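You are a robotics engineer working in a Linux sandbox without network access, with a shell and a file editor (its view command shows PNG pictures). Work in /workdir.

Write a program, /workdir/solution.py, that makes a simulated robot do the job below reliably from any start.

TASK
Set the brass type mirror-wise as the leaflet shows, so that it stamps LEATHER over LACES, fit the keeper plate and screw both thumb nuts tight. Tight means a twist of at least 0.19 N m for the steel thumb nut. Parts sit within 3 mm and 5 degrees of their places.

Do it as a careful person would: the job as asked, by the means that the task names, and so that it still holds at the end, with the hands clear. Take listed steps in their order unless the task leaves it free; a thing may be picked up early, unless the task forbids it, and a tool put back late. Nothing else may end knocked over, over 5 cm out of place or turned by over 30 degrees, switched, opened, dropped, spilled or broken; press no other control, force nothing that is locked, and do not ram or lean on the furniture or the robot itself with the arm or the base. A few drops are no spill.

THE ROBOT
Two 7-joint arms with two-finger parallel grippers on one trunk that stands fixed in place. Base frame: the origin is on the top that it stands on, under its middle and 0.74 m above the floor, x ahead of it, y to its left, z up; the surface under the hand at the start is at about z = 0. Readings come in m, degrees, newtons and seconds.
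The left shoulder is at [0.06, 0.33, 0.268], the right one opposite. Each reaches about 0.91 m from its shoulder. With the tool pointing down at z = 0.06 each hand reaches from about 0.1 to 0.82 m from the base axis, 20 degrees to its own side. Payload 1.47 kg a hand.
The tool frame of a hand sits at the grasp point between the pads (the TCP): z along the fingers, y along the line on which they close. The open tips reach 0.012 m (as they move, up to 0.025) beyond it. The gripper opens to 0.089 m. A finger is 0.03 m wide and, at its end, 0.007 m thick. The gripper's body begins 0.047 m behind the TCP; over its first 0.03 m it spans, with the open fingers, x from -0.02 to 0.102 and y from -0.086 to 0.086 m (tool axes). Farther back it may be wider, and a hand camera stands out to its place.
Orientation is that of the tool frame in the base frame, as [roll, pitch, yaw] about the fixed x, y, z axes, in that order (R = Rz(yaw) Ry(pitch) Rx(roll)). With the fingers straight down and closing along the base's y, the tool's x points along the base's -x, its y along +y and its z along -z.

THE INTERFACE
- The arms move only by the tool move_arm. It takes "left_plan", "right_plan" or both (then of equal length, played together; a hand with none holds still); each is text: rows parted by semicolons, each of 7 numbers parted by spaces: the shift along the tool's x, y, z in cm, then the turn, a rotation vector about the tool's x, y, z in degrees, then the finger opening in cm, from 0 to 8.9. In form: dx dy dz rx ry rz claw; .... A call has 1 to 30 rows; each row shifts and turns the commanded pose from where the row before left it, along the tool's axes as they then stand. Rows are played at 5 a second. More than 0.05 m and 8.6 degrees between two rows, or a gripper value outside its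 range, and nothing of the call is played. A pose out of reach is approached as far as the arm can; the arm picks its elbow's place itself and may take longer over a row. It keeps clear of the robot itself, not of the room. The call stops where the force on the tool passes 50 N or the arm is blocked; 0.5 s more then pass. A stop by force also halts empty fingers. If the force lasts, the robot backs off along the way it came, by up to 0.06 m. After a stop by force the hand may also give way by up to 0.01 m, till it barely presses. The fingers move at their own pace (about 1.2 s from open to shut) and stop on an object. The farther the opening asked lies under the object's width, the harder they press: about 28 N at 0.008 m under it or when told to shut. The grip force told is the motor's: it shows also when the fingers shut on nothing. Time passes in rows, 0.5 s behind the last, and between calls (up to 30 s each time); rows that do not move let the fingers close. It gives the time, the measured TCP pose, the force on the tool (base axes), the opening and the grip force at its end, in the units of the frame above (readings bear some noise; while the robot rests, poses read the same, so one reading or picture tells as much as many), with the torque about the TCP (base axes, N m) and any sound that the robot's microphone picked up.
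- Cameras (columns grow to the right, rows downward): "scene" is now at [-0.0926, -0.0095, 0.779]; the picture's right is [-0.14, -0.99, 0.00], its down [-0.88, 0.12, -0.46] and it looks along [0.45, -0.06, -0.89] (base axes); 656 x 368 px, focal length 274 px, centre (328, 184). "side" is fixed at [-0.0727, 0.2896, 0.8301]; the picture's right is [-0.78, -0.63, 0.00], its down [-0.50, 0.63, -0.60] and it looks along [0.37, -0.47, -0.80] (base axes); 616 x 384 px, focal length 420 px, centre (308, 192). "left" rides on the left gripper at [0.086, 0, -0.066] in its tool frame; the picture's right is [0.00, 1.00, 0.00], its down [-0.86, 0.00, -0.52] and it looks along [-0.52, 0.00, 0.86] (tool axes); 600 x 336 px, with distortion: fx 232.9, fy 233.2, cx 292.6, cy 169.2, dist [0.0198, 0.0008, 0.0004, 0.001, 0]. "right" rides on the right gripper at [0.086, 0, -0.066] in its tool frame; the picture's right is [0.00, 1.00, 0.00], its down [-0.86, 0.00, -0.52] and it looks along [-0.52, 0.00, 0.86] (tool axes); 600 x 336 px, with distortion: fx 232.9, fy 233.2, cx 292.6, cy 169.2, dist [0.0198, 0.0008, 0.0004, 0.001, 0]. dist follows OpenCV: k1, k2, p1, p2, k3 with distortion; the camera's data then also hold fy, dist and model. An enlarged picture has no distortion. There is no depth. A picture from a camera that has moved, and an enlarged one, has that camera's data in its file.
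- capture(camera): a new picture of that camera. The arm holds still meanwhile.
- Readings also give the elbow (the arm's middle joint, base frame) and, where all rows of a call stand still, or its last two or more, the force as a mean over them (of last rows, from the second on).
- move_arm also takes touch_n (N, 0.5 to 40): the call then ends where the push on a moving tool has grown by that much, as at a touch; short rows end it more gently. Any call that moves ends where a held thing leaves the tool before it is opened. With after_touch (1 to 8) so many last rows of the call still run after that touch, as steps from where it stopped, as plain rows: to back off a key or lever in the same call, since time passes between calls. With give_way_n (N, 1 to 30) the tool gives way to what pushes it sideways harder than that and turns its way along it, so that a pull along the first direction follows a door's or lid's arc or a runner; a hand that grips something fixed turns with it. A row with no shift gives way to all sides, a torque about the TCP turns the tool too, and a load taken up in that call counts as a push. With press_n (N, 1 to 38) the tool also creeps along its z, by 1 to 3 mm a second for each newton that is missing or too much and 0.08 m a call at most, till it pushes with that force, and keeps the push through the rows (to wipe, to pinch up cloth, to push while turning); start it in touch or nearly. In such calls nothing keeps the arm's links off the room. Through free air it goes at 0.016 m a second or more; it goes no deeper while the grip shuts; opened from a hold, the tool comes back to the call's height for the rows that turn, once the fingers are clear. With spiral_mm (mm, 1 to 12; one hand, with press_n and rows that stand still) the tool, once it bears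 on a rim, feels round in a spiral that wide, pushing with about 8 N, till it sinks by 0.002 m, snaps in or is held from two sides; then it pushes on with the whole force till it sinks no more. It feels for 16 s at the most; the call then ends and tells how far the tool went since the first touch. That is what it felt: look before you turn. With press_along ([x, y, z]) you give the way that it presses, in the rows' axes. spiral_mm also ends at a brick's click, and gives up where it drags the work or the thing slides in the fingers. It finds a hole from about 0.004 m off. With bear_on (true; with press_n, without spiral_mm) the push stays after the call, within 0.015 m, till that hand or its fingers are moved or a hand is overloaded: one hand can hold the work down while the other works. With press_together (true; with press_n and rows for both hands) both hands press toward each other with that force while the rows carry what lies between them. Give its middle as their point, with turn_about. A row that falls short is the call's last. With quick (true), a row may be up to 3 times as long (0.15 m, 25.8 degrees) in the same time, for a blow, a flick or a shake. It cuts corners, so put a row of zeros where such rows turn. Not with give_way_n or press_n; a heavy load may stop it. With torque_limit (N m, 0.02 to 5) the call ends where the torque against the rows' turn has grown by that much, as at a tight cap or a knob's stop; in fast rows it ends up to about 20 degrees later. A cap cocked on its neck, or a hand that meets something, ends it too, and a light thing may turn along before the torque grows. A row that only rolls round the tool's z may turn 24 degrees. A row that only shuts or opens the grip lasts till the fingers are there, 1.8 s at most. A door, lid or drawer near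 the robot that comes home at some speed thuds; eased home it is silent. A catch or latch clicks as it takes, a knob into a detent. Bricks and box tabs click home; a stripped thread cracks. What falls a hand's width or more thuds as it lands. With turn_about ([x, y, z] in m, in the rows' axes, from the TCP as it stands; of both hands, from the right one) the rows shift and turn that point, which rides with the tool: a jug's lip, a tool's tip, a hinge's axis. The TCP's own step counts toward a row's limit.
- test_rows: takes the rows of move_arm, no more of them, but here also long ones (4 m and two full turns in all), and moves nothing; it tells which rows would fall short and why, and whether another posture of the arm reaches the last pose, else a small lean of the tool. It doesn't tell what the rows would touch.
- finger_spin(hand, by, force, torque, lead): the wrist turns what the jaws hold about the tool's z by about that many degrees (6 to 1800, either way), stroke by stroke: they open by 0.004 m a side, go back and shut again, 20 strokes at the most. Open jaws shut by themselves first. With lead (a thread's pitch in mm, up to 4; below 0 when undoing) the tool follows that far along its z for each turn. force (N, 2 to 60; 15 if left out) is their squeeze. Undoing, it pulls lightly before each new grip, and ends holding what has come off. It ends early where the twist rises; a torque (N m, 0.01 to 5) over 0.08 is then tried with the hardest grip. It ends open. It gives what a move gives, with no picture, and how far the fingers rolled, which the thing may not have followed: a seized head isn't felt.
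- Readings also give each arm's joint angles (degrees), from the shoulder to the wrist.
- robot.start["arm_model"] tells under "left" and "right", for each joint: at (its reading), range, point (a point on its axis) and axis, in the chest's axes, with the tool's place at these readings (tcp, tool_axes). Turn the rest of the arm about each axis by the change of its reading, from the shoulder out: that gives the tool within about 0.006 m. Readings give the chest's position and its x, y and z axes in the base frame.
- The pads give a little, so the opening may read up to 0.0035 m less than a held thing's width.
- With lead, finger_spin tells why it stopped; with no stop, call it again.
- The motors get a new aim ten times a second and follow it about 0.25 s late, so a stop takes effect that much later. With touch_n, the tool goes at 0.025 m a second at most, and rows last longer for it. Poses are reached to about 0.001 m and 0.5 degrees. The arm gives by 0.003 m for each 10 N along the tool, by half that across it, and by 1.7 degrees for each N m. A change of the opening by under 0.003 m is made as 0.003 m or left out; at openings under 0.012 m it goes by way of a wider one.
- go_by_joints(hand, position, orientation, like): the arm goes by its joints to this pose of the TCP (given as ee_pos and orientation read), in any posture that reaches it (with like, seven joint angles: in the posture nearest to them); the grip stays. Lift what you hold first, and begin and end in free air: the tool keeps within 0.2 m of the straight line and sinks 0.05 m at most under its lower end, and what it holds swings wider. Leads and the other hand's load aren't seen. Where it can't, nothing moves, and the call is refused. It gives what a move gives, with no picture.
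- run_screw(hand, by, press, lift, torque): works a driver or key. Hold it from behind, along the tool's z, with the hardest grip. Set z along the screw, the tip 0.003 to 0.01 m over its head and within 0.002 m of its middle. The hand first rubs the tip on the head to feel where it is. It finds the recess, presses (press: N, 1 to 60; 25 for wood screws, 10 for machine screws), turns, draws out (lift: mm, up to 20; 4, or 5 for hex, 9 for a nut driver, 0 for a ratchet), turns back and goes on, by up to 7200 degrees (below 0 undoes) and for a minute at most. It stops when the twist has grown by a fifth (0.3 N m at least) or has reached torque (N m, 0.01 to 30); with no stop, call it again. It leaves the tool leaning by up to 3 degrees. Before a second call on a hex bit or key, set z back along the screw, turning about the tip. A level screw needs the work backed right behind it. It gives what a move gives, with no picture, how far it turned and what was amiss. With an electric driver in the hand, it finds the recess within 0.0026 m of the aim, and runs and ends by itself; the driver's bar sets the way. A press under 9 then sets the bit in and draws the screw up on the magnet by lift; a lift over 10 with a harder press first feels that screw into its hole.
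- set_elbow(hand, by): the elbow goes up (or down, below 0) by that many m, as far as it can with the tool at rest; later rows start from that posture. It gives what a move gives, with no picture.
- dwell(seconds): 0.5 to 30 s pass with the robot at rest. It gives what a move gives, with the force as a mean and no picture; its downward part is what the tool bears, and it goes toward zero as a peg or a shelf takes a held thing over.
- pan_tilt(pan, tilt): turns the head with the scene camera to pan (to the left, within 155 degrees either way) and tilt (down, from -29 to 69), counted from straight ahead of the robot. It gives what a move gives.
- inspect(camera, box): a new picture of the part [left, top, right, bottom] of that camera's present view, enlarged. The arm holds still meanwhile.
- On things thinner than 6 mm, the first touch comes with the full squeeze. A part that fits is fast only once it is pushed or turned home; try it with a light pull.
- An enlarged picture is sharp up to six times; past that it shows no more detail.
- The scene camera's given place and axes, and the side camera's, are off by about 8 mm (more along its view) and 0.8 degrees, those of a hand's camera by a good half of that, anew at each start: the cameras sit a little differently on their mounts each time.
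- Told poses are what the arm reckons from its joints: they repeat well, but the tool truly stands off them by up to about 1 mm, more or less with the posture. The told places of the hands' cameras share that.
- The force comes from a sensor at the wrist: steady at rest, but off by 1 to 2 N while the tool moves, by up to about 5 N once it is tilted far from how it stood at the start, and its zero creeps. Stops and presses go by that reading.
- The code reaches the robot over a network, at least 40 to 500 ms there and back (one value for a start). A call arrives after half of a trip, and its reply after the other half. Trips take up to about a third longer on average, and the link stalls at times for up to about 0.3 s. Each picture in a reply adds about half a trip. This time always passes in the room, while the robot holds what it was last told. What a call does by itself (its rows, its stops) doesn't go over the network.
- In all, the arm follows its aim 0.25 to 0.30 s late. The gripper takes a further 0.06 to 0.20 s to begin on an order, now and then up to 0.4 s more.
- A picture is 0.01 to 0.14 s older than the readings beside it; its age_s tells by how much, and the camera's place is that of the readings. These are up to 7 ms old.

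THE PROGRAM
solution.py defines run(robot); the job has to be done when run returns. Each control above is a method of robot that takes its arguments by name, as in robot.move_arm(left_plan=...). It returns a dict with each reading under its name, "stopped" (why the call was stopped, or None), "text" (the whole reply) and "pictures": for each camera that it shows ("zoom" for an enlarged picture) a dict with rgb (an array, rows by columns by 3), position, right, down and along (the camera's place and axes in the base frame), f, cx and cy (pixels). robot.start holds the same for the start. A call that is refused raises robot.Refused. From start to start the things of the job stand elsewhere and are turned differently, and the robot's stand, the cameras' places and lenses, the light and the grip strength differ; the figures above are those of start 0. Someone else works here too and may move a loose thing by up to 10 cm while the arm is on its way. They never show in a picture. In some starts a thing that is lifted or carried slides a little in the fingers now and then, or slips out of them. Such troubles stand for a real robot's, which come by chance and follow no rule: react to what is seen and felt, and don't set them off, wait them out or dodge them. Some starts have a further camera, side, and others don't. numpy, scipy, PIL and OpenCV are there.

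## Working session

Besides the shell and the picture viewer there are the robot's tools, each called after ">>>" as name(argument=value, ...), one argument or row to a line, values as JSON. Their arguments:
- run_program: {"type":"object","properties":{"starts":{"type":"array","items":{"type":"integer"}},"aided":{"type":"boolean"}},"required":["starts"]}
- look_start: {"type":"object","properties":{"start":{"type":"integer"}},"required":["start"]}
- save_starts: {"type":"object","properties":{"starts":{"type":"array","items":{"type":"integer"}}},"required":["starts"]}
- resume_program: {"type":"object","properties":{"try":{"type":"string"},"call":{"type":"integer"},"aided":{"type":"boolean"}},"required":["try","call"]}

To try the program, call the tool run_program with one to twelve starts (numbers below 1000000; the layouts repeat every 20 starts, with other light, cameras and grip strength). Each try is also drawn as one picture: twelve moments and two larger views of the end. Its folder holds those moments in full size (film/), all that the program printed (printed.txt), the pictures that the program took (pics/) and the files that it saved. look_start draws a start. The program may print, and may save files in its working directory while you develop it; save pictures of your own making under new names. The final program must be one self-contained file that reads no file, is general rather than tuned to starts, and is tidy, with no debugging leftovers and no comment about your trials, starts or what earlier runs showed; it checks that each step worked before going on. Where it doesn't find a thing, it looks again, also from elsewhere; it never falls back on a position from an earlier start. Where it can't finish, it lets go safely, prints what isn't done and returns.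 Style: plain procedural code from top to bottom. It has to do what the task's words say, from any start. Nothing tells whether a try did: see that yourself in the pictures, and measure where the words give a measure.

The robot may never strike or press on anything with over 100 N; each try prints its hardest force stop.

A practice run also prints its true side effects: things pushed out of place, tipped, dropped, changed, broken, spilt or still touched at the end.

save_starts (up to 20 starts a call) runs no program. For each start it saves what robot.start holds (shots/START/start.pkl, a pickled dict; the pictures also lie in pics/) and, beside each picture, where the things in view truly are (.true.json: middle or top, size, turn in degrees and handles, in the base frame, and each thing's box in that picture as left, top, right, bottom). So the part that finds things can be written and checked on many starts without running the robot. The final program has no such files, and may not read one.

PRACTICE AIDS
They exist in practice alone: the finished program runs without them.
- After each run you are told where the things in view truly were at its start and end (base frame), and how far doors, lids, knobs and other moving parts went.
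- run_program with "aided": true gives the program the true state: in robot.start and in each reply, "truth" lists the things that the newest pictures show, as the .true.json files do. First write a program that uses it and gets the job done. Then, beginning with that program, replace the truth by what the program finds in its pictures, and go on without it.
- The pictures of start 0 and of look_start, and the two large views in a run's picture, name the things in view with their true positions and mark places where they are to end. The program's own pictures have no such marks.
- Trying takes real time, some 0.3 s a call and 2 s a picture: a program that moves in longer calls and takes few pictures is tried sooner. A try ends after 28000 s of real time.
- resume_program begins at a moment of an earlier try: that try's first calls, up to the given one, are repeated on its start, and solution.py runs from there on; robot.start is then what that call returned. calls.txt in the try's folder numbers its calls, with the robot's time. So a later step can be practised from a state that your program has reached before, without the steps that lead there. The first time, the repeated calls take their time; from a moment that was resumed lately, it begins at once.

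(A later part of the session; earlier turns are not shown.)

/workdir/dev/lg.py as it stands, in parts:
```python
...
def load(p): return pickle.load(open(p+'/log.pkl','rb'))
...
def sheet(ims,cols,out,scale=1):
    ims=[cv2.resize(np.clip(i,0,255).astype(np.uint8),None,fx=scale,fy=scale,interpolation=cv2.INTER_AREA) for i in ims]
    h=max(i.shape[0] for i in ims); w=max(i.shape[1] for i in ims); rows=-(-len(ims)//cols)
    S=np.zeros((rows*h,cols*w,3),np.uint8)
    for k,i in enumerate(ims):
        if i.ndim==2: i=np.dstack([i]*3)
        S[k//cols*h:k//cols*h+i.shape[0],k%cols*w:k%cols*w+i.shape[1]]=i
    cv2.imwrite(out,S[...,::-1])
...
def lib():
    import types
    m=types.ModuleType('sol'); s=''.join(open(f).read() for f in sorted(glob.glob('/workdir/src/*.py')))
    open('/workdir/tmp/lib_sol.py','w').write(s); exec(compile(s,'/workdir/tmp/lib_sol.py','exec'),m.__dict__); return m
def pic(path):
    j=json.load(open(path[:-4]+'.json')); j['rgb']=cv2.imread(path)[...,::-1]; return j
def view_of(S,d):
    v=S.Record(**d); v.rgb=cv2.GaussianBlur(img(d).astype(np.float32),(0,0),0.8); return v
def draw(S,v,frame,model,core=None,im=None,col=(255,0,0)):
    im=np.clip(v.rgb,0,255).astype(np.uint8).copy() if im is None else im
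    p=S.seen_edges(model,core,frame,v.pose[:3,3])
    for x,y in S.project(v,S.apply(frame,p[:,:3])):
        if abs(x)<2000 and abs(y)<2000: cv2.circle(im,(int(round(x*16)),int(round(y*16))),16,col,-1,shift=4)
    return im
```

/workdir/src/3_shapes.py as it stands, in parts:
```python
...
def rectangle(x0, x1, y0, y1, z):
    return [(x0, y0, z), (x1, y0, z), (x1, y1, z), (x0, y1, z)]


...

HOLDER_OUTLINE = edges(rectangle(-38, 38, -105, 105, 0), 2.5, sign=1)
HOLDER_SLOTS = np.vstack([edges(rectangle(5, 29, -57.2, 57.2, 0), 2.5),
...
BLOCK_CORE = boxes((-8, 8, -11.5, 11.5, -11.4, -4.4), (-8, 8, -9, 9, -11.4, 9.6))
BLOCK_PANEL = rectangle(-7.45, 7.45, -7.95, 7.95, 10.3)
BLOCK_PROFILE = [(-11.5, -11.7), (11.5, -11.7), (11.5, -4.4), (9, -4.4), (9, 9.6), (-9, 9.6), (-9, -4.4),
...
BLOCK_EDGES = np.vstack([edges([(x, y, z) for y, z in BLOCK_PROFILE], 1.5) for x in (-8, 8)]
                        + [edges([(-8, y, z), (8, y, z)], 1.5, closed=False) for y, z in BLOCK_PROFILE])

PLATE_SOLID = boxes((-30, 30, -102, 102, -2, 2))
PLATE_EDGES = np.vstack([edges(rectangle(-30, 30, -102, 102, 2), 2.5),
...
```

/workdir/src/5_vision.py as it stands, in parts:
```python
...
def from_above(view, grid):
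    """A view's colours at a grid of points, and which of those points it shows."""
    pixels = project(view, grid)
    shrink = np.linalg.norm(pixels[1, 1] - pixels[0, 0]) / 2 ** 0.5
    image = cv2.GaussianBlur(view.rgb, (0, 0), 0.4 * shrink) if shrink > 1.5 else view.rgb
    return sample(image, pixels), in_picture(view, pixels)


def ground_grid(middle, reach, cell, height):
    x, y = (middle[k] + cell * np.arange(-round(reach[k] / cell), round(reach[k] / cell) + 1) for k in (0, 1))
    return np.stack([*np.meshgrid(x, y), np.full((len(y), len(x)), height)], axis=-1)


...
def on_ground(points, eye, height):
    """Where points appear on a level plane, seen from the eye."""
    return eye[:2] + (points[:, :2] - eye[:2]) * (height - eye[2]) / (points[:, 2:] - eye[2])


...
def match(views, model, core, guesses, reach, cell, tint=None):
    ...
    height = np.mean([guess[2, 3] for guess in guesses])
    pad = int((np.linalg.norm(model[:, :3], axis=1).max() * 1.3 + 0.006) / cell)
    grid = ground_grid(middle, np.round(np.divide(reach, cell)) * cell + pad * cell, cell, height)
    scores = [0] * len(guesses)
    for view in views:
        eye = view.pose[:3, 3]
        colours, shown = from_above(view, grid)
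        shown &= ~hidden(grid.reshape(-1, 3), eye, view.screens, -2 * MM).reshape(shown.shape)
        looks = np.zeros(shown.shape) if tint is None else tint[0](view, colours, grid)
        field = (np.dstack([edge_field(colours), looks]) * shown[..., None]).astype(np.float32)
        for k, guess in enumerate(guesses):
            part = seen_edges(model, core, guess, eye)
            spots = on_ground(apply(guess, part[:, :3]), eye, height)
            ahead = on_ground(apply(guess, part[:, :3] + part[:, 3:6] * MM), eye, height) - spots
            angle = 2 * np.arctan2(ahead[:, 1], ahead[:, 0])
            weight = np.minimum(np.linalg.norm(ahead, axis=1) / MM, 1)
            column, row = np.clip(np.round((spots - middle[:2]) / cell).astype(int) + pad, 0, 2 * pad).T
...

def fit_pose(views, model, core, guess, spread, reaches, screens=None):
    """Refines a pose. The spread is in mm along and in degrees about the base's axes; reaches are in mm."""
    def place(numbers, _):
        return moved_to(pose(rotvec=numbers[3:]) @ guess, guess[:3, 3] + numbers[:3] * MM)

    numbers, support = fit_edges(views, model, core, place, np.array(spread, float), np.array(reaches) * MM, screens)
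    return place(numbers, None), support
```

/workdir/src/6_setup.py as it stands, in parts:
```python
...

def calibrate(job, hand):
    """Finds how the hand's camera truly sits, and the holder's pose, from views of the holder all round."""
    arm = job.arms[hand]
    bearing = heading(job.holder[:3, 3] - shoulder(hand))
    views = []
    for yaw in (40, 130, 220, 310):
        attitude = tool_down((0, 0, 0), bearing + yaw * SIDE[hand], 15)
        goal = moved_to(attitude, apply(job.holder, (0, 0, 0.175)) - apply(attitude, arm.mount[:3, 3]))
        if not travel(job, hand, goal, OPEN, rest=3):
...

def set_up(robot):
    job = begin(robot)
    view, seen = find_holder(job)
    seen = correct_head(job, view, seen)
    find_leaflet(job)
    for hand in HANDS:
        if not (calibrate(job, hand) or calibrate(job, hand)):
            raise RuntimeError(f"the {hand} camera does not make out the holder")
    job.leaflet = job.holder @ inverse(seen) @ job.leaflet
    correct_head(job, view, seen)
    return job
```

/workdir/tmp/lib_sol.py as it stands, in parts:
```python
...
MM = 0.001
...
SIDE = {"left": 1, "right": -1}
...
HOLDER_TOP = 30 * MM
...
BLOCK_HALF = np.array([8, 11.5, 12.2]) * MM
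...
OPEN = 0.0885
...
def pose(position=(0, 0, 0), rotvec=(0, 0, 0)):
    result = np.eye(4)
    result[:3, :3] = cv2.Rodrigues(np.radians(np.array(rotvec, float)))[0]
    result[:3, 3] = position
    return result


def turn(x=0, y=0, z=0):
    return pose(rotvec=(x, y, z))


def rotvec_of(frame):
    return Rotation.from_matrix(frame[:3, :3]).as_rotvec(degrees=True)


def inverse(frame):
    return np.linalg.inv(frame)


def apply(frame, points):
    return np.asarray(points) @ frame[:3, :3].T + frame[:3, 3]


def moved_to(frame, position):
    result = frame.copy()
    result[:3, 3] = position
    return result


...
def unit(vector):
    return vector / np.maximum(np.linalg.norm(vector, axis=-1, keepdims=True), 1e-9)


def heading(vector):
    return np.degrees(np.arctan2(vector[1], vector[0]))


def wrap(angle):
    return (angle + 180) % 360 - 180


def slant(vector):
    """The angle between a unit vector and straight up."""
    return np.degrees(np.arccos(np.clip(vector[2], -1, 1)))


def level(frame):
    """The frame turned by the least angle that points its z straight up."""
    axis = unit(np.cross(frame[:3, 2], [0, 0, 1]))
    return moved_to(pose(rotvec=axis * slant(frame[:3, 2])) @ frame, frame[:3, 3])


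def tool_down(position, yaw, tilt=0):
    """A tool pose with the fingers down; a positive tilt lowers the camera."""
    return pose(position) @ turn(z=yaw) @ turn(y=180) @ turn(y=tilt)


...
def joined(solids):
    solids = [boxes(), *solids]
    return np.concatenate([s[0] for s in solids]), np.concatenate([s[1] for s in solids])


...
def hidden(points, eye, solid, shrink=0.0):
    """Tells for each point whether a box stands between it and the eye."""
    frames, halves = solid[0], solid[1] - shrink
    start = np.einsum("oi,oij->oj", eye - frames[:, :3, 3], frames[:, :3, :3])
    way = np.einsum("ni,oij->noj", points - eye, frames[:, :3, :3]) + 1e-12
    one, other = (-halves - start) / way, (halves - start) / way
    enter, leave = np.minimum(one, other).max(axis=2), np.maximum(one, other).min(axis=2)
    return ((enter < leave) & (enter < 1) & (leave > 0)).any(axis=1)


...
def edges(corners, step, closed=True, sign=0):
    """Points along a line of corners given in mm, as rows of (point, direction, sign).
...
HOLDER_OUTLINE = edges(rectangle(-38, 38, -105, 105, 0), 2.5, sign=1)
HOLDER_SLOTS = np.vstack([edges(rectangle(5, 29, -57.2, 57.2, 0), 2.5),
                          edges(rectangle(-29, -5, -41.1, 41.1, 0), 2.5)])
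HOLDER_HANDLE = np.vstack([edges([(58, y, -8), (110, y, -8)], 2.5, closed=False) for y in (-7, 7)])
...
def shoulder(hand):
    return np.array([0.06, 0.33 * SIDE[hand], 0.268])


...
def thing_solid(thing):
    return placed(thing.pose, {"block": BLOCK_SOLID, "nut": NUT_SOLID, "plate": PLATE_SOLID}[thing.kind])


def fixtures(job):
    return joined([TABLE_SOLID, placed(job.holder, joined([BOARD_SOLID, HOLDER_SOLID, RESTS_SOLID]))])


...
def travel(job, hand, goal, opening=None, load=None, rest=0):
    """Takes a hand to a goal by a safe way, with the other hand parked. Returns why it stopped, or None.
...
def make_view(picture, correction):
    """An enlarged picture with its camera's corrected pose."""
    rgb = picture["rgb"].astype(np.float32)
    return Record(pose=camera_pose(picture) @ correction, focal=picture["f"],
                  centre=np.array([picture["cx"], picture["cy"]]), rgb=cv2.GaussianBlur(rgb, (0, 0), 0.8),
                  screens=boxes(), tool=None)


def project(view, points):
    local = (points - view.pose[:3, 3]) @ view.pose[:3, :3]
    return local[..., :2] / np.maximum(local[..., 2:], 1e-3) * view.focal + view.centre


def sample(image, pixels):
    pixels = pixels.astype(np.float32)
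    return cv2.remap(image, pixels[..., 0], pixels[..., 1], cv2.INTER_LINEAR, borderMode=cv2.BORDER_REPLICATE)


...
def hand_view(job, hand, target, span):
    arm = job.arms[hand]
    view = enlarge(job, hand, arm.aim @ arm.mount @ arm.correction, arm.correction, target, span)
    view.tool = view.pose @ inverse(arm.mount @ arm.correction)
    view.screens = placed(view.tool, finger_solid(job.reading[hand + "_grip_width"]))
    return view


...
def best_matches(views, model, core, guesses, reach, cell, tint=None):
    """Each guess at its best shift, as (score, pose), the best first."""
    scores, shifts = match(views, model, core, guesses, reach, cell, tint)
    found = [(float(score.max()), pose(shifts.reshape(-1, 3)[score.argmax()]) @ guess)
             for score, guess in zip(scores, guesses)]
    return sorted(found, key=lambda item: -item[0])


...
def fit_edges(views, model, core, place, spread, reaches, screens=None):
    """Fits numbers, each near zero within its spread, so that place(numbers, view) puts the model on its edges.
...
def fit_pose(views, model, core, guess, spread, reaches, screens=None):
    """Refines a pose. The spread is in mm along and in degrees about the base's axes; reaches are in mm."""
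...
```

```bash
cd /workdir && python3 - <<'E'
s=open('src/6_setup.py').read()
a=s.index("def calibrate"); b=s.index("def set_up")
new='''def fit_mount(views, holder):
    """The camera's correction and the holder's pose that explain views of it from all round, and their support."""
    model = np.vstack([HOLDER_OUTLINE, HOLDER_SLOTS, HOLDER_HANDLE])
    guesses = [holder @ turn(z=yaw) for yaw in range(-4, 5)]
    seen = [fit_pose([view], HOLDER_OUTLINE, None, best_matches([view], model, None, guesses, (0.03, 0.03), 2 * MM)[0][1],
                     (10, 10, 12, 0.6, 0.6, 2), (10, 8, 5, 3, 2))[0] for view in views]
    middle = np.array([*np.mean([frame[:2, 3] for frame in seen], axis=0), HOLDER_TOP])
    holder = pose(middle, (0, 0, np.median([heading(frame[:3, 0]) for frame in seen])))
    offset = np.mean([(middle - frame[:3, 3]) @ view.pose[:3, :3] for frame, view in zip(seen, views)], axis=0)

    def split(numbers):
        return pose(offset + numbers[6:9] * MM, numbers[9:]), holder @ pose(numbers[:3] * MM, numbers[3:6])

    def place(numbers, view):
        correction, frame = split(numbers)
        return view.pose @ inverse(view.pose @ correction) @ frame

    spread = np.array([10, 10, 0.01, 0.1, 0.1, 2, 6, 6, 10, 1, 1, 1])
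    numbers, support = fit_edges(views, HOLDER_OUTLINE, None, place, spread, np.array([6, 6, 4, 2, 1, 1]) * MM)
    return *split(numbers), support


def calibrate(job, hand):
    """Finds how the hand's camera truly sits, and the holder's pose. Tells whether that worked."""
    arm = job.arms[hand]
    bearing = heading(job.holder[:3, 3] - shoulder(hand))
    views = []
    for yaw in (40, 130, 220, 310):
        attitude = tool_down((0, 0, 0), bearing + yaw * SIDE[hand], 15)
        goal = moved_to(attitude, apply(job.holder, (0, 0, 0.175)) - apply(attitude, arm.mount[:3, 3]))
        if not travel(job, hand, goal, OPEN, rest=3):
            views.append(hand_view(job, hand, job.holder[:3, 3], 0.32))
    if len(views) < 3:
        return False
    correction, holder, support = fit_mount(views, job.holder)
    if support > 0.7:
        arm.correction, arm.holder, job.holder = arm.correction @ correction, holder, level(holder)
    return support > 0.7


'''
open('src/6_setup.py','w').write(s[:a]+new+s[b:])
E
cat > tmp/t1.py <<'E'
import sys; sys.path.insert(0,'/workdir/dev')
from lg import *
S=lib(); MM=1e-3
np.set_printoptions(precision=2,suppress=True,linewidth=160)
for r in sorted(glob.glob('/workdir/runs/00[78]*')):
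    L,T,J=load(r); t=T[0]; H=S.pose(t['centre'],(0,0,t['yaw']+90))@S.pose((-.039,0,.001))
    fs=sorted(glob.glob(r+'/pics/*zoom.png'))[2:10]
    for f in (fs[:4],fs[4:]):
        c,h,s=S.fit_mount([S.make_view(pic(x),np.eye(4)) for x in f],S.pose((.006,-.005,0))@H)
        print(r[-7:],c[:3,3]*1000,S.rotvec_of(c),(h[:3,3]-H[:3,3])*1000,S.rotvec_of(h),round(s,2))
E
python3 tmp/t1.py
```

```text
_start2 [-0.43 -2.19  3.18] [ 0.29 -0.14  0.01] [ 0.15  0.37 -0.  ] [-0.    0.   -0.37] 1.0
_start2 [-1.32  0.41 -5.56] [-0.04  0.21 -0.01] [ 0.67  0.74 -0.  ] [ 0.  0. -0.] 1.0
start21 [ 3.48  5.5  -5.74] [0.03 0.26 0.27] [ 0.06 -0.79 -0.  ] [-0.01  0.02 -0.28] 1.0
start21 [ 3.13 -0.85  2.74] [-0.03  0.2   0.12] [ 0.77 -0.23  0.  ] [0.   0.01 0.1 ] 1.0
start43 [-0.18 -2.2  11.93] [ 0.05 -0.16  0.06] [-1.12  0.17 -0.  ] [-0.01  0.01  0.2 ] 0.99
start43 [ 4.66  1.91 -7.62] [-0.04 -0.01 -0.03] [-0.61 -0.62  0.  ] [0.02 0.01 0.04] 1.0
start46 [5.02 4.89 1.54] [0.31 0.21 0.35] [ 0.62 -1.15  0.  ] [-0.02  0.01 -0.17] 0.99
start46 [4.88 4.93 1.24] [0.32 0.3  0.09] [ 0.62 -0.97  0.  ] [-0.02  0.01  0.1 ] 1.0
start47 [ 3.74 -1.97 -1.09] [0.07 0.12 0.1 ] [-0.32  1.04  0.  ] [0.03 0.   0.01] 1.0
start47 [3.55 5.75 3.17] [ 0.43 -0.05  0.17] [-0.24  1.13  0.  ] [ 0.03 -0.01 -0.15] 0.96
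start55 [-1.69  2.25 -3.96] [-0.17  0.1   0.5 ] [ 0.45  0.69 -0.  ] [ 0.02  0.   -1.14] 1.0
start55 [-4.26  3.66  3.54] [-0.04  0.11 -0.13] [0.02 0.41 0.  ] [ 0.   -0.01 -0.79] 1.0
start56 [-1.03  2.56  2.12] [-0.3   0.37  0.17] [0.34 0.77 0.  ] [-0.01  0.01 -0.1 ] 0.99
start56 [-4.76 -5.46 -3.28] [-0.16 -0.15  0.09] [ 0.68  1.26 -0.  ] [0.  0.  0.1] 1.0
start58 [ 1.31 -3.98  1.89] [0.47 0.13 0.15] [ 1.36 -1.05  0.  ] [-0.03  0.02  2.3 ] 0.99
start58 [ 1.6  -3.91  8.9 ] [ 0.16 -0.07 -0.06] [ 1.33 -0.73  0.  ] [0.03 0.01 2.14] 1.0
```

```bash
cd /workdir && cat >> dev/lg.py <<'E'
def looks(S,pattern='/workdir/runs/00[78]*'):
    for r in sorted(glob.glob(pattern)):
        L,T,J=load(r)
        if J is None: continue
        for t in T:
            vs=[e[1] for e in L if e[0][0]=='look' and e[0][1]==t['name'] and np.allclose(e[0][2],t['centre'])]
            if vs: yield r.split('_')[-1],t,[view_of(S,v) for v in vs],J
E
cat > dev/glyph0.py <<'E'
import sys; sys.path.insert(0,'/workdir/dev')
from lg import *
S=lib(); MM=1e-3
np.set_printoptions(precision=2,suppress=True,linewidth=160)
model=np.vstack([S.BLOCK_EDGES,S.edges(S.BLOCK_PANEL,1.0)])
out={}; errs=[]
for r,t,vs,J in looks(S):
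    if 'block' not in t['name']: continue
    if t.get('tilt',0)>5: continue
    g=S.pose(t['centre'],(0,0,t['yaw']))
    p,s=S.fit_pose(vs,model,S.BLOCK_CORE,g,(3,3,2,1,1,3),(2,1.5,1,0.7,0.5))
    errs.append([*(p[:3,3]-g[:3,3])*1000,S.wrap(S.heading(p[:3,0])-t['yaw']),s,(p[2,3]*1000-12.2+7)%14-7])
    for v in vs:
        # per-view refinement on the panel, in the face's plane
        q,s2=S.fit_pose([v],S.edges(S.BLOCK_PANEL,0.7),S.BLOCK_CORE,p,(0.5,0.5,0.05,0.05,0.05,0.5),(0.5,0.35,0.3))
        out.setdefault(t['name'][7].upper(),[]).append((v,q,s2))
print(np.mean(errs,0),np.std(errs,0))
c=0.05; ax=np.arange(-8.5,8.5+1e-6,c); X,Y=np.meshgrid(ax,-ax)
res={}
for z in (11.6,11.8,12.0,12.2,12.4):
    sharp=[]
    for k,l in out.items():
        ims=[]
        for v,q,s2 in l:
            if s2<0.6: continue
            im=S.sample(v.rgb,S.project(v,S.apply(q,np.dstack([X,Y,0*X+z])*MM))).mean(2)
            inner=im[30:-30,40:-40]; lo,hi=np.percentile(inner,[25,85]); ims.append(np.clip((im-lo)/(hi-lo),0,1))
        m=np.mean(ims,0); res[k,z]=m; sharp.append(np.var(ims,0)[20:-20,30:-30].mean())
    print(z,np.mean(sharp),{k:len(l) for k,l in out.items()})
pickle.dump(res,open('/workdir/tmp/glyphs.pkl','wb'))
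sheet([res[k,12.0]*255 for k in 'LEATHRCS'],4,'/workdir/tmp/a.png')
E
python3 dev/glyph0.py
```

```text
[ 0.13  0.17  1.01 -0.03  0.72  0.81] [0.6  0.8  0.47 0.45 0.11 0.47]
11.6 0.02806931872026451 {'E': 48, 'A': 36, 'T': 20, 'H': 3, 'R': 15, 'L': 30, 'C': 18, 'S': 15}
11.8 0.024105492699202362 {'E': 48, 'A': 36, 'T': 20, 'H': 3, 'R': 15, 'L': 30, 'C': 18, 'S': 15}
12.0 0.023886733498904394 {'E': 48, 'A': 36, 'T': 20, 'H': 3, 'R': 15, 'L': 30, 'C': 18, 'S': 15}
12.2 0.027524132009366264 {'E': 48, 'A': 36, 'T': 20, 'H': 3, 'R': 15, 'L': 30, 'C': 18, 'S': 15}
12.4 0.03398054780881653 {'E': 48, 'A': 36, 'T': 20, 'H': 3, 'R': 15, 'L': 30, 'C': 18, 'S': 15}
```

View /workdir/tmp/a.png

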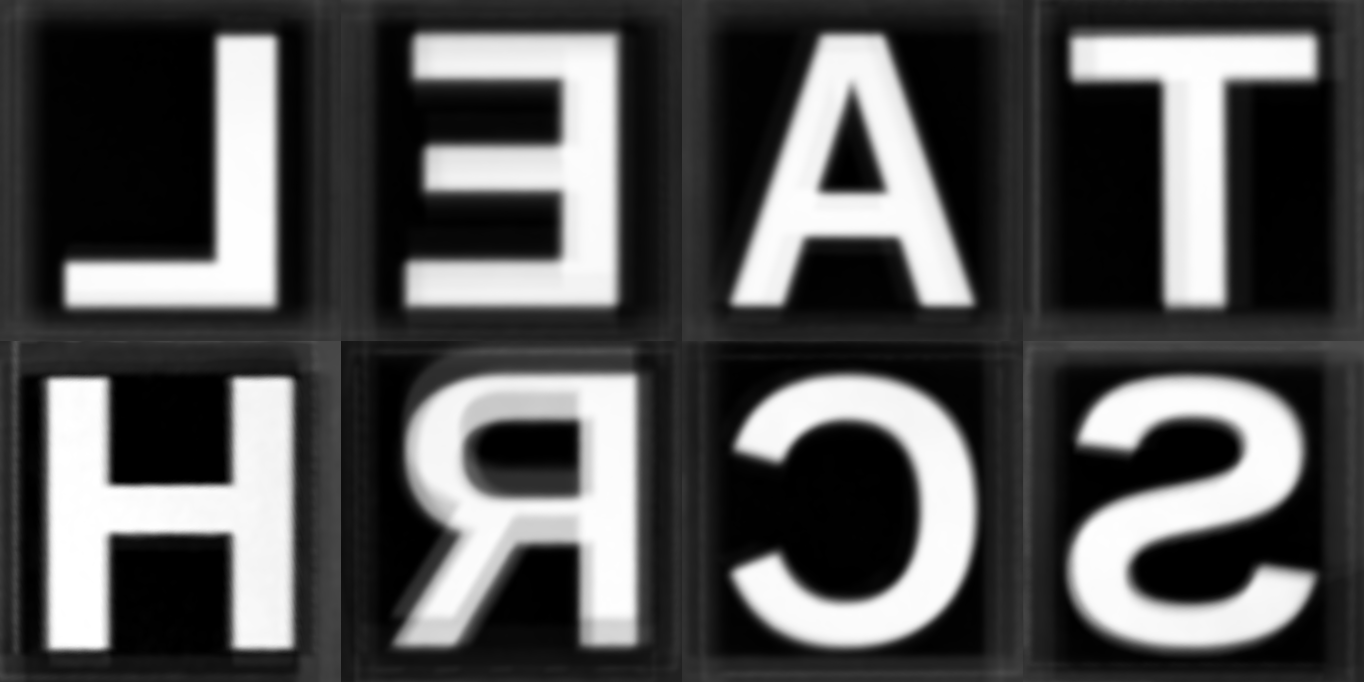

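```bash
cd /workdir && cat > dev/glyph1.py <<'E'
import sys; sys.path.insert(0,'/workdir/dev')
from lg import *
S=lib(); MM=1e-3
model=np.vstack([S.BLOCK_EDGES,S.edges(S.BLOCK_PANEL,1.0)])
c=0.05; ax=np.arange(-8.5,8.5+1e-6,c); X,Y=np.meshgrid(ax,-ax)
res=pickle.load(open('/workdir/tmp/glyphs.pkl','rb')); out={}
for r,t,vs,J in looks(S):
    if 'block' not in t['name'] or t.get('tilt',0)>5: continue
    k=t['name'][7].upper()
    p,s=S.fit_pose(vs,model,S.BLOCK_CORE,S.pose(np.add(t['centre'],(0,0,.001)),(0,0,t['yaw'])),(3,3,2,1,1,3),(2,1.5,1,0.7,0.5))
    for v in vs:
        im=S.sample(v.rgb,S.project(v,S.apply(p,np.dstack([X,Y,0*X+11.9])*MM))).mean(2)
        ref=res[k,12.0].astype(np.float32); lo,hi=np.median(im[40:-40,50:-50][ref[40:-40,50:-50]<.1]),np.median(im[ref>.8])
        if hi>245: continue
        im=np.clip((im-lo)/(hi-lo),0,1).astype(np.float32); m=np.zeros(im.shape,np.uint8); m[22:-22,36:-36]=1
        try: cc,W=cv2.findTransformECC(ref,im,np.eye(2,3,dtype=np.float32),cv2.MOTION_EUCLIDEAN,(3,50,1e-5),m,5)
        except cv2.error: continue
        out.setdefault(k,[]).append(cv2.warpAffine(im,W,im.shape[::-1],flags=cv2.INTER_LINEAR|cv2.WARP_INVERSE_MAP))
ims=[]
for k in 'LEATHRCS':
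    m=np.median(out[k],0); m[:18]=0;m[-18:]=0;m[:,:32]=0;m[:,-32:]=0
    cs,h=cv2.findContours((cv2.resize(m,None,fx=2,fy=2)>0.5).astype(np.uint8),cv2.RETR_CCOMP,cv2.CHAIN_APPROX_NONE)
    cs=[q for q in cs if cv2.contourArea(q)>2000]
    a=np.vstack(cs)[:,0]; mid=(a.max(0)+a.min(0))/2
    print(k,len(out[k]),'size',(a.max(0)-a.min(0)+1)*c/2,'mid',((mid+.5)/2-.5)*c-8.5)
    for q in cs:
        P=(cv2.approxPolyDP(q,4 if k in 'RCS' else 9,True)[:,0]-mid)*c/2*[1,-1]
        print('  ',' '.join('%d,%d'%tuple(np.round(p*10)) for p in P))
    if k in 'HETL':
        for name,prof in (('col',m[:,170]),('row',m[100])):
            i=np.nonzero(np.diff(prof>.5))[0]; e=(i+(0.5-prof[i])/(prof[i+1]-prof[i])); e=(e-((mid[::-1][int(name=='row')]+.5)/2-.5))*c
            print('   ',name,(e*(-1 if name=='col' else 1)).round(2))
    ims.append(m*255)
sheet(ims,8,'/workdir/tmp/a.png',0.5)
E
python3 dev/glyph1.py
```

```text
L 23 size [10.625 13.625] mid [0.0125 0.0375]
   52,67 23,66 22,-44 -51,-45 -52,-68 52,-67
    col [-4.51 -6.8 ]
    row [2.26 5.31]
E 40 size [10.65  13.675] mid [ 0.025  -0.0125]
   -48,68 -47,45 25,44 24,13 -42,12 -43,-9 -40,-11 24,-11 25,-43 18,-46 -51,-46 -52,-67 52,-68 53,66
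    col [ 6.82  4.51  1.22 -1.09 -4.52 -6.84]
    row [2.5  5.32]
A 32 size [12.125 13.65 ] mid [-0.0125  0.    ]
   -15,67 -61,-66 -35,-67 -23,-34 21,-33 36,-68 60,-68 16,66
   0,41 15,-11 -17,-9
T 16 size [12.325 13.675] mid [0.0125 0.0125]
   60,68 -61,66 -60,46 -15,43 -14,-68 14,-68 16,-66 16,44 60,46
    col [ 6.81 -6.82]
    row [-1.53  1.56]
H 2 size [12.35  13.725] mid [0.     0.1125]
   60,68 31,68 31,16 15,14 -30,15 -31,67 -61,67 -61,-68 -31,-67 -31,-12 -28,-10 30,-10 31,-66 61,-67
    col [ 1.43 -1.  ]
    row [-6.16 -3.08  3.08  6.15]
R 13 size [12.175 13.65 ] mid [ 0.2875 -0.1   ]
   -42,58 -49,51 -54,42 -56,32 -55,19 -52,10 -47,1 -38,-6 -29,-10 -28,-13 -60,-63 -61,-67 -58,-68 -30,-67 0,-17 4,-16 31,-17 32,-67 36,-68 60,-67 61,-61 60,67 58,68 -16,68 -28,65
   -26,34 -20,42 -12,45 31,45 32,43 32,8 28,6 -6,6 -17,9 -23,14 -27,23
C 13 size [12.225 13.65 ] mid [ 0.0875 -0.025 ]
   -14,68 -28,65 -42,57 -54,46 -60,32 -54,29 -38,24 -27,38 -15,44 -8,45 5,45 18,40 27,29 32,15 32,-7 28,-25 25,-32 18,-39 8,-44 0,-45 -10,-45 -22,-41 -31,-34 -37,-23 -39,-21 -60,-29 -61,-33 -51,-49 -42,-57 -34,-62 -23,-66 -10,-68 15,-66 27,-62 38,-55 46,-48 53,-38 58,-25 61,-10 61,7 59,21 56,32 51,43 36,58 23,64 14,67
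S 10 size [12.275 13.625] mid [-0.0875  0.0375]
   -37,62 -44,58 -50,52 -56,38 -56,34 -29,31 -24,39 -16,45 -5,48 6,48 16,45 22,42 25,37 26,31 24,25 15,19 -34,7 -51,-3 -59,-13 -61,-26 -60,-37 -55,-49 -47,-57 -38,-62 -26,-66 -13,-68 5,-68 20,-66 33,-63 45,-57 51,-52 57,-44 61,-34 60,-31 34,-27 28,-36 18,-44 8,-46 -6,-47 -17,-45 -25,-42 -31,-36 -32,-28 -29,-22 -21,-16 26,-4 44,5 52,14 55,25 55,39 50,50 38,60 28,64 16,67 -19,67
```

```bash
cd /workdir && python3 - <<'E'
s=open('src/3_shapes.py').read()
s=s.replace('''PLATE_SOLID =''','''LETTER_OUTLINES = {  # the raised, mirrored letters as x,y in tenths of a mm; a bar parts off an inner outline
    "L": "53,68 23,68 23,-45 -53,-45 -53,-68 53,-68",
    "E": "-49,68 -49,45 25,45 25,12 -43,12 -43,-11 25,-11 25,-45 -53,-45 -53,-68 53,-68 53,68",
    "A": "-16,68 -61,-68 -35,-68 -23,-33 23,-33 35,-68 61,-68 16,68 | 0,45 17,-11 -17,-11",
    "T": "61,68 -61,68 -61,45 -15,45 -15,-68 15,-68 15,45 61,45",
    "H": "61,68 31,68 31,14 -31,14 -31,68 -61,68 -61,-68 -31,-68 -31,-10 31,-10 31,-68 61,-68",
    "R": "-16,68 -28,65 -42,58 -49,51 -54,42 -56,32 -55,19 -52,10 -47,1 -38,-6 -27,-11 -62,-68 -30,-68 0,-16 32,-16 "
         "32,-68 61,-68 61,68 | -26,34 -20,42 -12,45 32,45 32,6 -6,6 -17,9 -23,14 -27,23",
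    "C": "-14,68 -28,65 -42,57 -54,46 -60,31 -37,24 -27,38 -15,44 -2,46 10,44 18,40 27,29 32,15 32,-7 28,-25 18,-39 "
         "8,-44 -10,-45 -22,-41 -31,-34 -38,-20 -62,-30 -51,-49 -42,-57 -23,-66 -10,-68 15,-66 27,-62 38,-55 46,-48 "
         "53,-38 58,-25 61,-10 61,7 56,32 51,43 36,58 23,64 6,68",
    "S": "-19,67 -37,62 -50,52 -57,34 -29,31 -24,39 -16,45 -5,48 6,48 16,45 22,42 26,33 24,25 15,19 -34,7 -51,-3 "
         "-59,-13 -61,-26 -60,-37 -55,-49 -47,-57 -38,-62 -26,-66 -13,-68 5,-68 20,-66 33,-63 45,-57 57,-44 62,-31 "
         "34,-27 28,-36 18,-44 -6,-47 -17,-45 -25,-42 -31,-36 -32,-28 -29,-22 -21,-16 26,-4 44,5 52,14 55,25 55,39 "
         "50,50 38,60 16,67",
}
LETTERS = {letter: [np.array([(*map(int, point.split(",")), 120) for point in part.split()]) / 10
                    for part in text.split("|")] for letter, text in LETTER_OUTLINES.items()}
LETTER_EDGES = {letter: np.vstack([edges(part, 0.7, sign=1) for part in parts]) for letter, parts in LETTERS.items()}

PLATE_SOLID =''')
open('src/3_shapes.py','w').write(s)
E
cat > dev/dims.py <<'E'
import sys; sys.path.insert(0,'/workdir/dev')
from lg import *
S=lib(); MM=1e-3
np.set_printoptions(precision=2,suppress=True,linewidth=160)
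for k,ps in S.LETTERS.items(): print(k,[cv2.contourArea(p[:,:2].astype(np.float32),True)>0 for p in ps],end=' ')
# anchor on the glyph, then stack side faces
A={'x':[], 'y':[], 'top':[]}; zs=[]
c=0.04
for r,t,vs,J in looks(S):
    if 'block' not in t['name'] or t.get('tilt',0)>5: continue
    k=t['name'][7].upper()
    p,s=S.fit_pose(vs,S.LETTER_EDGES[k],None,S.pose(np.add(t['centre'],(0,0,.001)),(0,0,t['yaw'])),(3,3,2,.01,.01,3),(1.5,1.5,1,0.7,0.4))
    if s<.8: print('low',r,k,s); continue
    zs.append((p[2,3]*1000+7)%14-7)
    for v in vs:
        q,s=S.fit_pose([v],S.LETTER_EDGES[k],None,p,(1,1,.01,.01,.01,.3),(.5,0.4))
        e=S.apply(S.inverse(q),v.pose[:3,3]); e/=np.linalg.norm(e)
        U,Z=np.meshgrid(np.arange(-14,14,c),np.arange(13,-14,-c))
        def add(key,P):
            im=np.log(S.sample(v.rgb,S.project(v,S.apply(q,P*MM)))+15)
            g=np.sqrt((cv2.Sobel(im,-1,1,0)**2+cv2.Sobel(im,-1,0,1)**2).sum(2)); A[key].append(np.minimum(g,.5))
        if abs(e[0])>.35: add('x',np.dstack([0*U+8*np.sign(e[0]),U,Z]))
        if abs(e[1])>.35: add('y',np.dstack([U,0*U+9*np.sign(e[1]),Z]))
print('glyph top - support - 12',np.mean(zs)-(12-14),np.std(zs))
ims=[np.mean(A[k],0) for k in 'xy']
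def peaks(p,a):
    i=np.nonzero((p[1:-1]>p[:-2])&(p[1:-1]>p[2:])&(p[1:-1]>1.5*np.median(p)))[0]+1; return a[i]
zz=np.arange(13,-14,-c); uu=np.arange(-14,14,c); im=ims[0]
print('x face z',peaks(im[:,250:450].mean(1),zz),'ledge',peaks(im[:,85:115].mean(1)+im[:,-115:-85].mean(1),zz),'body y',peaks(im[150:380].mean(0),uu),'foot y',peaks(im[470:580].mean(0),uu))
im=ims[1]; print('y face z',peaks(im[:,250:450].mean(1),zz),'x',peaks(im[150:380].mean(0),uu))
sheet([i/i.max()*255 for i in ims],2,'/workdir/tmp/a.png',0.8)
E
python3 dev/dims.py
```

```text
L [True] E [True] A [True, False] T [True] H [True] R [True, False] C [True] S [True] low start2 T 0.6484018264840182
low start2 H 0.7756410256410257
low start21 E 0.6272727272727273
low start21 T 0.5068493150684932
low start21 L 0.5196078431372549
low start21 C 0.7472527472527473
low start21 S 0.42507645259938837
low start43 L 0.7352941176470589
low start43 A 0.5677655677655677
low start43 T 0.7168949771689498
low start43 E 0.7151515151515152
low start43 R 0.6454545454545455
low start43 A 0.7472527472527473
low start43 E 0.6636363636363637
low start47 A 0.5238095238095238
low start47 E 0.7090909090909091
low start47 A 0.7545787545787546
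low start47 E 0.7818181818181819
low start55 A 0.6043956043956044
low start55 T 0.5205479452054794
low start55 E 0.693939393939394
low start55 R 0.4212121212121212
low start55 A 0.5421245421245421
low start55 C 0.47985347985347987
low start55 S 0.43425076452599387
low start56 A 0.7582417582417582
low start56 T 0.410958904109589
low start56 E 0.3090909090909091
low start56 L 0.6666666666666666
low start56 A 0.7619047619047619
low start56 C 0.652014652014652
low start58 L 0.7647058823529411
low start58 T 0.5799086757990868
low start58 E 0.7757575757575758
low start58 L 0.6666666666666666
low start58 S 0.7675840978593272
glyph top - support - 12 1.187476159052229 0.46955436571229275
x face z [ 12.04  11.36   8.84  -4.64 -11.6 ] ledge [-4.76] body y [-13.2  -13.   -11.4  -10.36  -9.     8.96   9.68   9.76  10.12  10.24  11.28  11.4   12.76  13.32  13.48] foot y [-13.04 -12.72 -12.48 -12.32 -11.48  11.52]
y face z [ 12.68   8.84  -4.52 -10.12 -11.8 ] x [-10.32 -10.    -9.84  -8.04   8.04   9.    10.64  11.04]
```

View /workdir/tmp/a.png

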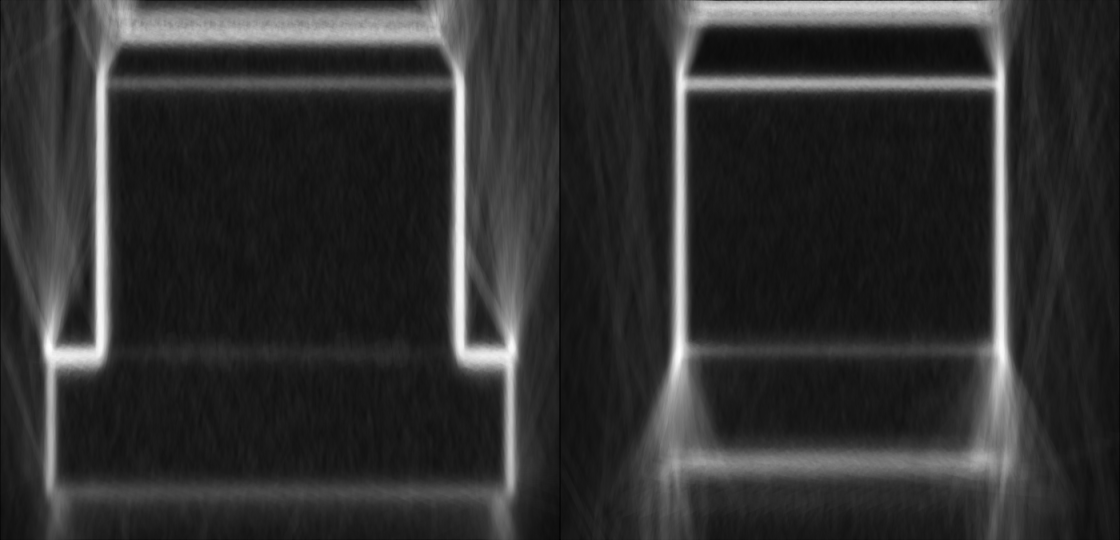

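```bash
cd /workdir && python3 - <<'E'
s=open('src/3_shapes.py').read()
s=s.replace("*map(int, point.split(\",\")), 120)","*map(int, point.split(\",\")), 122)").replace("-7.95, 7.95, 10.3)","-7.95, 7.95, 10.6)")
open('src/3_shapes.py','w').write(s)
s=open('src/5_vision.py').read()
a=s.index("def fit_pose")
s=s[:a]+'''def fit_pose(views, model, core, guess, spread, reaches, screens=None):
    """Refines a pose. The spread is in mm along and in degrees about the base's axes; reaches are in mm.

    Each of several views may be off by a little of its own.
    """
    def place(numbers, view=None):
        frame = moved_to(pose(rotvec=numbers[3:6]) @ guess, guess[:3, 3] + numbers[:3] * MM)
        for k, own in enumerate(numbers[6:].reshape(-1, 2)):
            if views[k] is view:
                frame[:3, 3] += view.pose[:3, :2] @ own * MM
        return frame

    spread = np.array([*spread, *[0.25] * 2 * len(views) * (len(views) > 1)], float)
    numbers, support = fit_edges(views, model, core, place, spread, np.array(reaches) * MM, screens)
    return place(numbers), support


'''
open('src/5_vision.py','w').write(s)
E
cat > tmp/t2.py <<'E'
import sys; sys.path.insert(0,'/workdir/dev')
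from lg import *
S=lib(); MM=1e-3
np.set_printoptions(precision=2,suppress=True,linewidth=160)
for c in (0,0.4):
  S.HOLDER_OUTLINE=S.edges(S.rectangle(-38+c,38-c,-105+c,105-c,0),2.5,sign=1); C={}; Z={}
  for r,t,vs,J in looks(S):
    if 'block' not in t['name'] or t.get('tilt',0)>5: continue
    if r not in C:
        fs=sorted(glob.glob(glob.glob('/workdir/runs/00[78]_'+r)[0]+'/pics/*zoom.png'))[2:10]
        C[r]={h:S.fit_mount([S.make_view(pic(x),np.eye(4)) for x in f],J['holder'])[0] for h,f in zip(S.HANDS,(fs[:4],fs[4:]))}
    for v in vs:
        h=min(S.HANDS,key=lambda h:np.abs(v.tool@J['arms'][h].mount@J['arms'][h].correction-v.pose).sum())
        v.pose=v.pose@S.inverse(J['arms'][h].correction)@C[r][h]
    k=t['name'][7].upper()
    p,s=S.fit_pose(vs,S.LETTER_EDGES[k],None,S.pose(np.add(t['centre'],(0,0,.0005)),(0,0,t['yaw'])),(3,3,2,.01,.01,3),(1.5,1.5,1,0.7,0.4))
    Z.setdefault((r,h),[]).append([(p[2,3]*1000-12.2+7)%14-7,s])
  print(c,np.array([np.mean(z,0)[0] for z in Z.values()]),np.mean(sum(Z.values(),[]),0),np.std(sum(Z.values(),[]),0))
E
python3 tmp/t2.py
```

```text
0 [0.57 0.85 0.73 0.99 0.64 0.99 0.42 0.45 0.63 0.98 0.69 0.76 0.49] [0.71 0.97] [0.38 0.08]
0.4 [-1.12 -0.62 -0.84 -0.59 -1.21 -0.56 -1.28 -0.08 -0.56 -0.74 -0.57 -0.05 -1.11] [-0.73  0.96] [0.64 0.12]
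```

```bash
cd /workdir && sed -i 's/HOLDER_OUTLINE = edges(rectangle(-38, 38, -105, 105, 0)/HOLDER_OUTLINE = edges(rectangle(-37.8, 37.8, -104.8, 104.8, 0)/' src/3_shapes.py && cat > tmp/t3.py <<'E'
import sys; sys.path.insert(0,'/workdir/dev')
from lg import *
S=lib(); MM=1e-3
ims=[]; n=0
for r,t,vs,J in looks(S):
    if 'block' not in t['name'] or t['centre'][2]>0.02: continue
    n+=1
    if n%2: continue
    v=vs[n//2%len(vs)]; c=v.rgb[:,110:490]
    m=np.log((np.minimum(c[...,0]*1.15,c[...,1])+8)/(c[...,2]+8))
    ims+=[255*(c/255)**0.7,np.dstack([np.clip(m*255/1.0,0,255)]*2+[np.clip(np.abs(m)*255/1.0,0,255)*(m<0)])]
sheet(ims,10,'/workdir/tmp/a.png',0.4)
E
python3 tmp/t3.py
```

```text
(no output)
```

View /workdir/tmp/a.png

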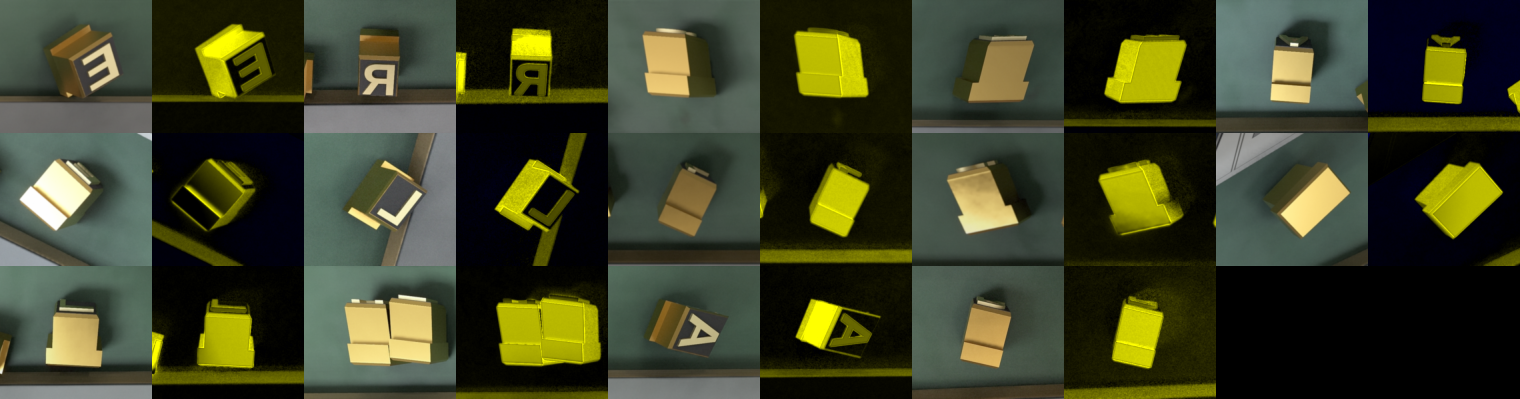

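```bash
cd /workdir && cat > src/7_things.py <<'E'
# ---------------------------------------------------------------- telling the things apart

BLOCK_RESTS = ((turn(), 12.2 * MM, 180), (turn(x=180), 12.2 * MM, 180),  # attitude, height, yaws that differ
               (turn(y=90), 8 * MM, 360), (turn(x=100.6), 10.5 * MM, 360))


def yellowness(colours):
    return np.log((np.minimum(1.15 * colours[..., 0], colours[..., 1]) + 8) / (colours[..., 2] + 8))


def brass_share(view, colours):
    """From 0 to 1: how much each colour looks like brass, which may also be burnt out to white."""
    plain = np.clip(np.percentile(yellowness(view.rgb[::8, ::8]), 55), -0.25, 0.25)
    return np.clip((yellowness(colours) - plain - 0.18) / 0.25, 0, 1)


def brass_tint(view, colours):
    glare = np.clip((colours[..., :2].min(axis=-1) - 225) / 20, 0, 1)
    return np.maximum(2 * brass_share(view, colours) - 1, 1.5 * glare - 1)


def corners(solid):
    signs = np.array(list(np.ndindex(2, 2, 2))) * 2 - 1
    return [apply(frame, signs * half) for frame, half in zip(*solid)]


def paint(stamp, pixels, value):
    cv2.fillConvexPoly(stamp, cv2.convexHull(np.round(pixels * 16).astype(np.int32)), value, shift=4)


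def block_stamp(frame, eye, to_pixels, shape):
    """Where a block at this pose shows brass; its dark face counts a little against."""
    stamp = np.zeros(shape, np.float32)
    for points in corners(BLOCK_CORE):
        paint(stamp, to_pixels(apply(frame, points)), 1)
    if apply(inverse(frame), eye)[2] > BLOCK_HALF[2]:
        paint(stamp, to_pixels(apply(frame, np.array(BLOCK_PANEL) * MM)), -0.1)
    return stamp


def levels_near(job, spot, reach=0.025):
    """The heights of the level faces that a thing near this spot may rest on."""
    frames, halves = joined([fixtures(job)] + [thing_solid(thing) for thing in job.things if thing.kind == "plate"])
    local = np.einsum("oi,oij->oj", spot - frames[:, :3, 3], frames[:, :3, :3])
    beyond = (np.abs(local) - halves)[:, :2].max(axis=1)
    tops = frames[:, 2, 3] + halves[:, 2]
    floor = tops[beyond < -reach].max(initial=0)
    wide = halves[:, :2].min(axis=1) > 4.2 * MM
    return sorted({round(top, 3) for top in tops[(beyond < reach) & wide & (tops > floor - MM)]})


def distinct(matches, count):
    """The best matches, without those that lie close to a better one."""
    kept = []
    for _, frame in matches:
        steps = [inverse(known) @ frame for known in kept]
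        if all(np.linalg.norm(step[:3, 3]) > 4 * MM or step[2, 2] < 0.97 or abs(step[0, 0]) < 0.93 for step in steps):
            kept.append(frame)
            if len(kept) == count:
                break
    return kept


def read_letter(views, frame):
    """The letter on a block's face, the block's pose turned to suit it, and how alike they are."""
    cell, size, slack = 0.2 * MM, 76, 5
    steps = (np.arange(size + 2 * slack) - (size + 2 * slack - 1) / 2) * cell
    face = apply(frame, np.stack([*np.meshgrid(steps, steps), np.full((len(steps),) * 2, BLOCK_HALF[2])], axis=-1))
    images = [np.sqrt(from_above(view, face)[0].mean(axis=2)) for view in views
              if unit(apply(inverse(frame), view.pose[:3, 3]))[2] > 0.4]
    best = (None, frame, 0.0)
    for letter, parts in LETTERS.items() if images else ():
        shape = np.zeros((size, size), np.uint8)
        cv2.fillPoly(shape, [np.round((part[:, :2] * MM / cell + (size - 1) / 2) * 16).astype(np.int32)
                             for part in parts], 255, cv2.LINE_AA, shift=4)
        shape = cv2.GaussianBlur(shape.astype(np.float32), (0, 0), 0.8)[3:-3, 6:-6]
        for quarters in range(4):
            likeness = np.mean([cv2.matchTemplate(np.rot90(image, quarters).copy(), shape, cv2.TM_CCOEFF_NORMED).max()
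                                for image in images])
            if likeness > best[2]:
                best = (letter, frame @ turn(z=90 * quarters), likeness)
    return best


def block_model(letter):
    face = edges(BLOCK_PANEL, 1.5)
    return np.vstack([BLOCK_EDGES, face] + ([LETTER_EDGES[letter]] if letter else []))


def brass_cover(views, frame):
    """How well a block at this pose covers the brass in the views."""
    grid = ground_grid(frame[:3, 3], (0.03, 0.03), 0.5 * MM, frame[2, 3])
    scores = []
    for view in views:
        eye = view.pose[:3, 3]
        stamp = block_stamp(frame, eye, lambda p: (on_ground(p, eye, frame[2, 3]) - grid[0, 0, :2]) / (0.5 * MM),
                            grid.shape[:2])
        scores.append((stamp * brass_tint(view, from_above(view, grid)[0])).sum() * (0.5 * MM) ** 2 / BRASS_AREA)
    return np.mean(scores)


def find_block(job, views, spot, reach):
    """The block that the views show near a spot, as a record with a score, which is about 1 for a true one."""
    tint = (brass_tint, lambda *where: block_stamp(*where) * MM ** 2 / BRASS_AREA / 2)
    matches = []
    for floor in levels_near(job, spot):
        for attitude, height, span in BLOCK_RESTS:
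            guesses = [pose((*spot[:2], floor + height), (0, 0, yaw)) @ attitude for yaw in range(0, span, 10)]
            matches += best_matches(views, block_model(None), BLOCK_CORE, guesses, (reach, reach), MM, tint)
    found = []
    for guess in distinct(sorted(matches, key=lambda item: -item[0]), 7):
        frame, support = fit_pose(views, block_model(None), BLOCK_CORE, guess, (2, 2, 1, 2, 2, 5),
                                  (2, 1.5, 1, 0.8), fixtures(job))
        letter, turned, likeness = read_letter(views, frame)
        if likeness > 0.75:
            frame, support = fit_pose(views, block_model(letter), BLOCK_CORE, turned, (1, 1, 1, 2, 2, 3),
                                      (1.5, 1, 0.8), fixtures(job))
            letter, frame, likeness = read_letter(views, frame)
        found.append(Record(kind="block", pose=frame, letter=letter if likeness > 0.8 else None, likeness=likeness,
                            support=support, cover=brass_cover(views, frame)))
        found[-1].score = support + found[-1].cover / 2
    return sorted(found, key=lambda thing: -thing.score)


E
python3 - <<'E'
s=open('/workdir/src/5_vision.py').read()
s=s.replace("tint[0](view, colours, grid)","tint[0](view, colours)")
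open('/workdir/src/5_vision.py','w').write(s)
s=open('/workdir/src/3_shapes.py').read()
s=s.replace("LETTER_OUTLINES =","BRASS_AREA = 600 * MM ** 2  # about what a block shows\nLETTER_OUTLINES =")
open('/workdir/src/3_shapes.py','w').write(s)
E
cat > dev/t_block.py <<'E'
import sys; sys.path.insert(0,'/workdir/dev')
from lg import *
import time
S=lib(); MM=1e-3; rng=np.random.default_rng(0)
np.set_printoptions(precision=2,suppress=True,linewidth=160)
sub=eval(sys.argv[1]); bad=[]; n=0; t0=time.time(); st=[]
for r,t,vs,J in looks(S):
    if 'block' not in t['name']: continue
    vs=[vs[k] for k in sub if k<len(vs)]
    job=S.Record(holder=J['holder'],things=[]); c=np.array(t['centre'])
    F=S.find_block(job,vs,c+[*rng.uniform(-.006,.006,2),0],0.012); f=F[0]; n+=1
    tilt=S.slant(f.pose[:3,2]); e=(f.pose[:3,3]-c)*1000; k=t['name'][7].upper()
    ok=np.abs(e).max()<2.8 and abs(tilt-t.get('tilt',0))<5 and (f.letter==k or (f.letter is None and tilt>45))
    if tilt<45: ok&=abs(S.wrap(S.heading(f.pose[:3,0])-t['yaw']))<3
    rival=[g for g in F[1:] if np.linalg.norm(g.pose[:3,3]-f.pose[:3,3])>.003 or g.pose[:3,2]@f.pose[:3,2]<.98 or abs(g.pose[:3,0]@f.pose[:3,0])<.98]
    gap=f.score-(rival[0].score if rival else 0)
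    st.append((f.support,f.cover,f.score,gap,f.likeness if tilt<45 else np.nan))
    if not ok or gap<0.08:
        print('BAD' if not ok else 'close',r,k,t.get('tilt',0),t['yaw'],'->',f.letter,round(tilt),round(S.heading(f.pose[:3,0])),e,np.array(st[-1]))
        bad+=[draw(S,v,f.pose,S.block_model(f.letter),S.BLOCK_CORE)[:,130:470] for v in vs]
print(n,(time.time()-t0)/n); print(np.nanpercentile(st,[0,5,50,100],axis=0))
if bad: sheet(bad[:24],6,'/workdir/tmp/a.png',0.7)
E
python3 dev/t_block.py "(0,1,2)"
```

```text
81 1.471244791407644
[[0.69 0.33 1.   0.15 0.94]
 [0.74 0.34 1.12 0.21 0.96]
 [0.96 0.42 1.17 0.48 0.98]
 [0.99 0.94 1.41 0.66 0.99]]
```

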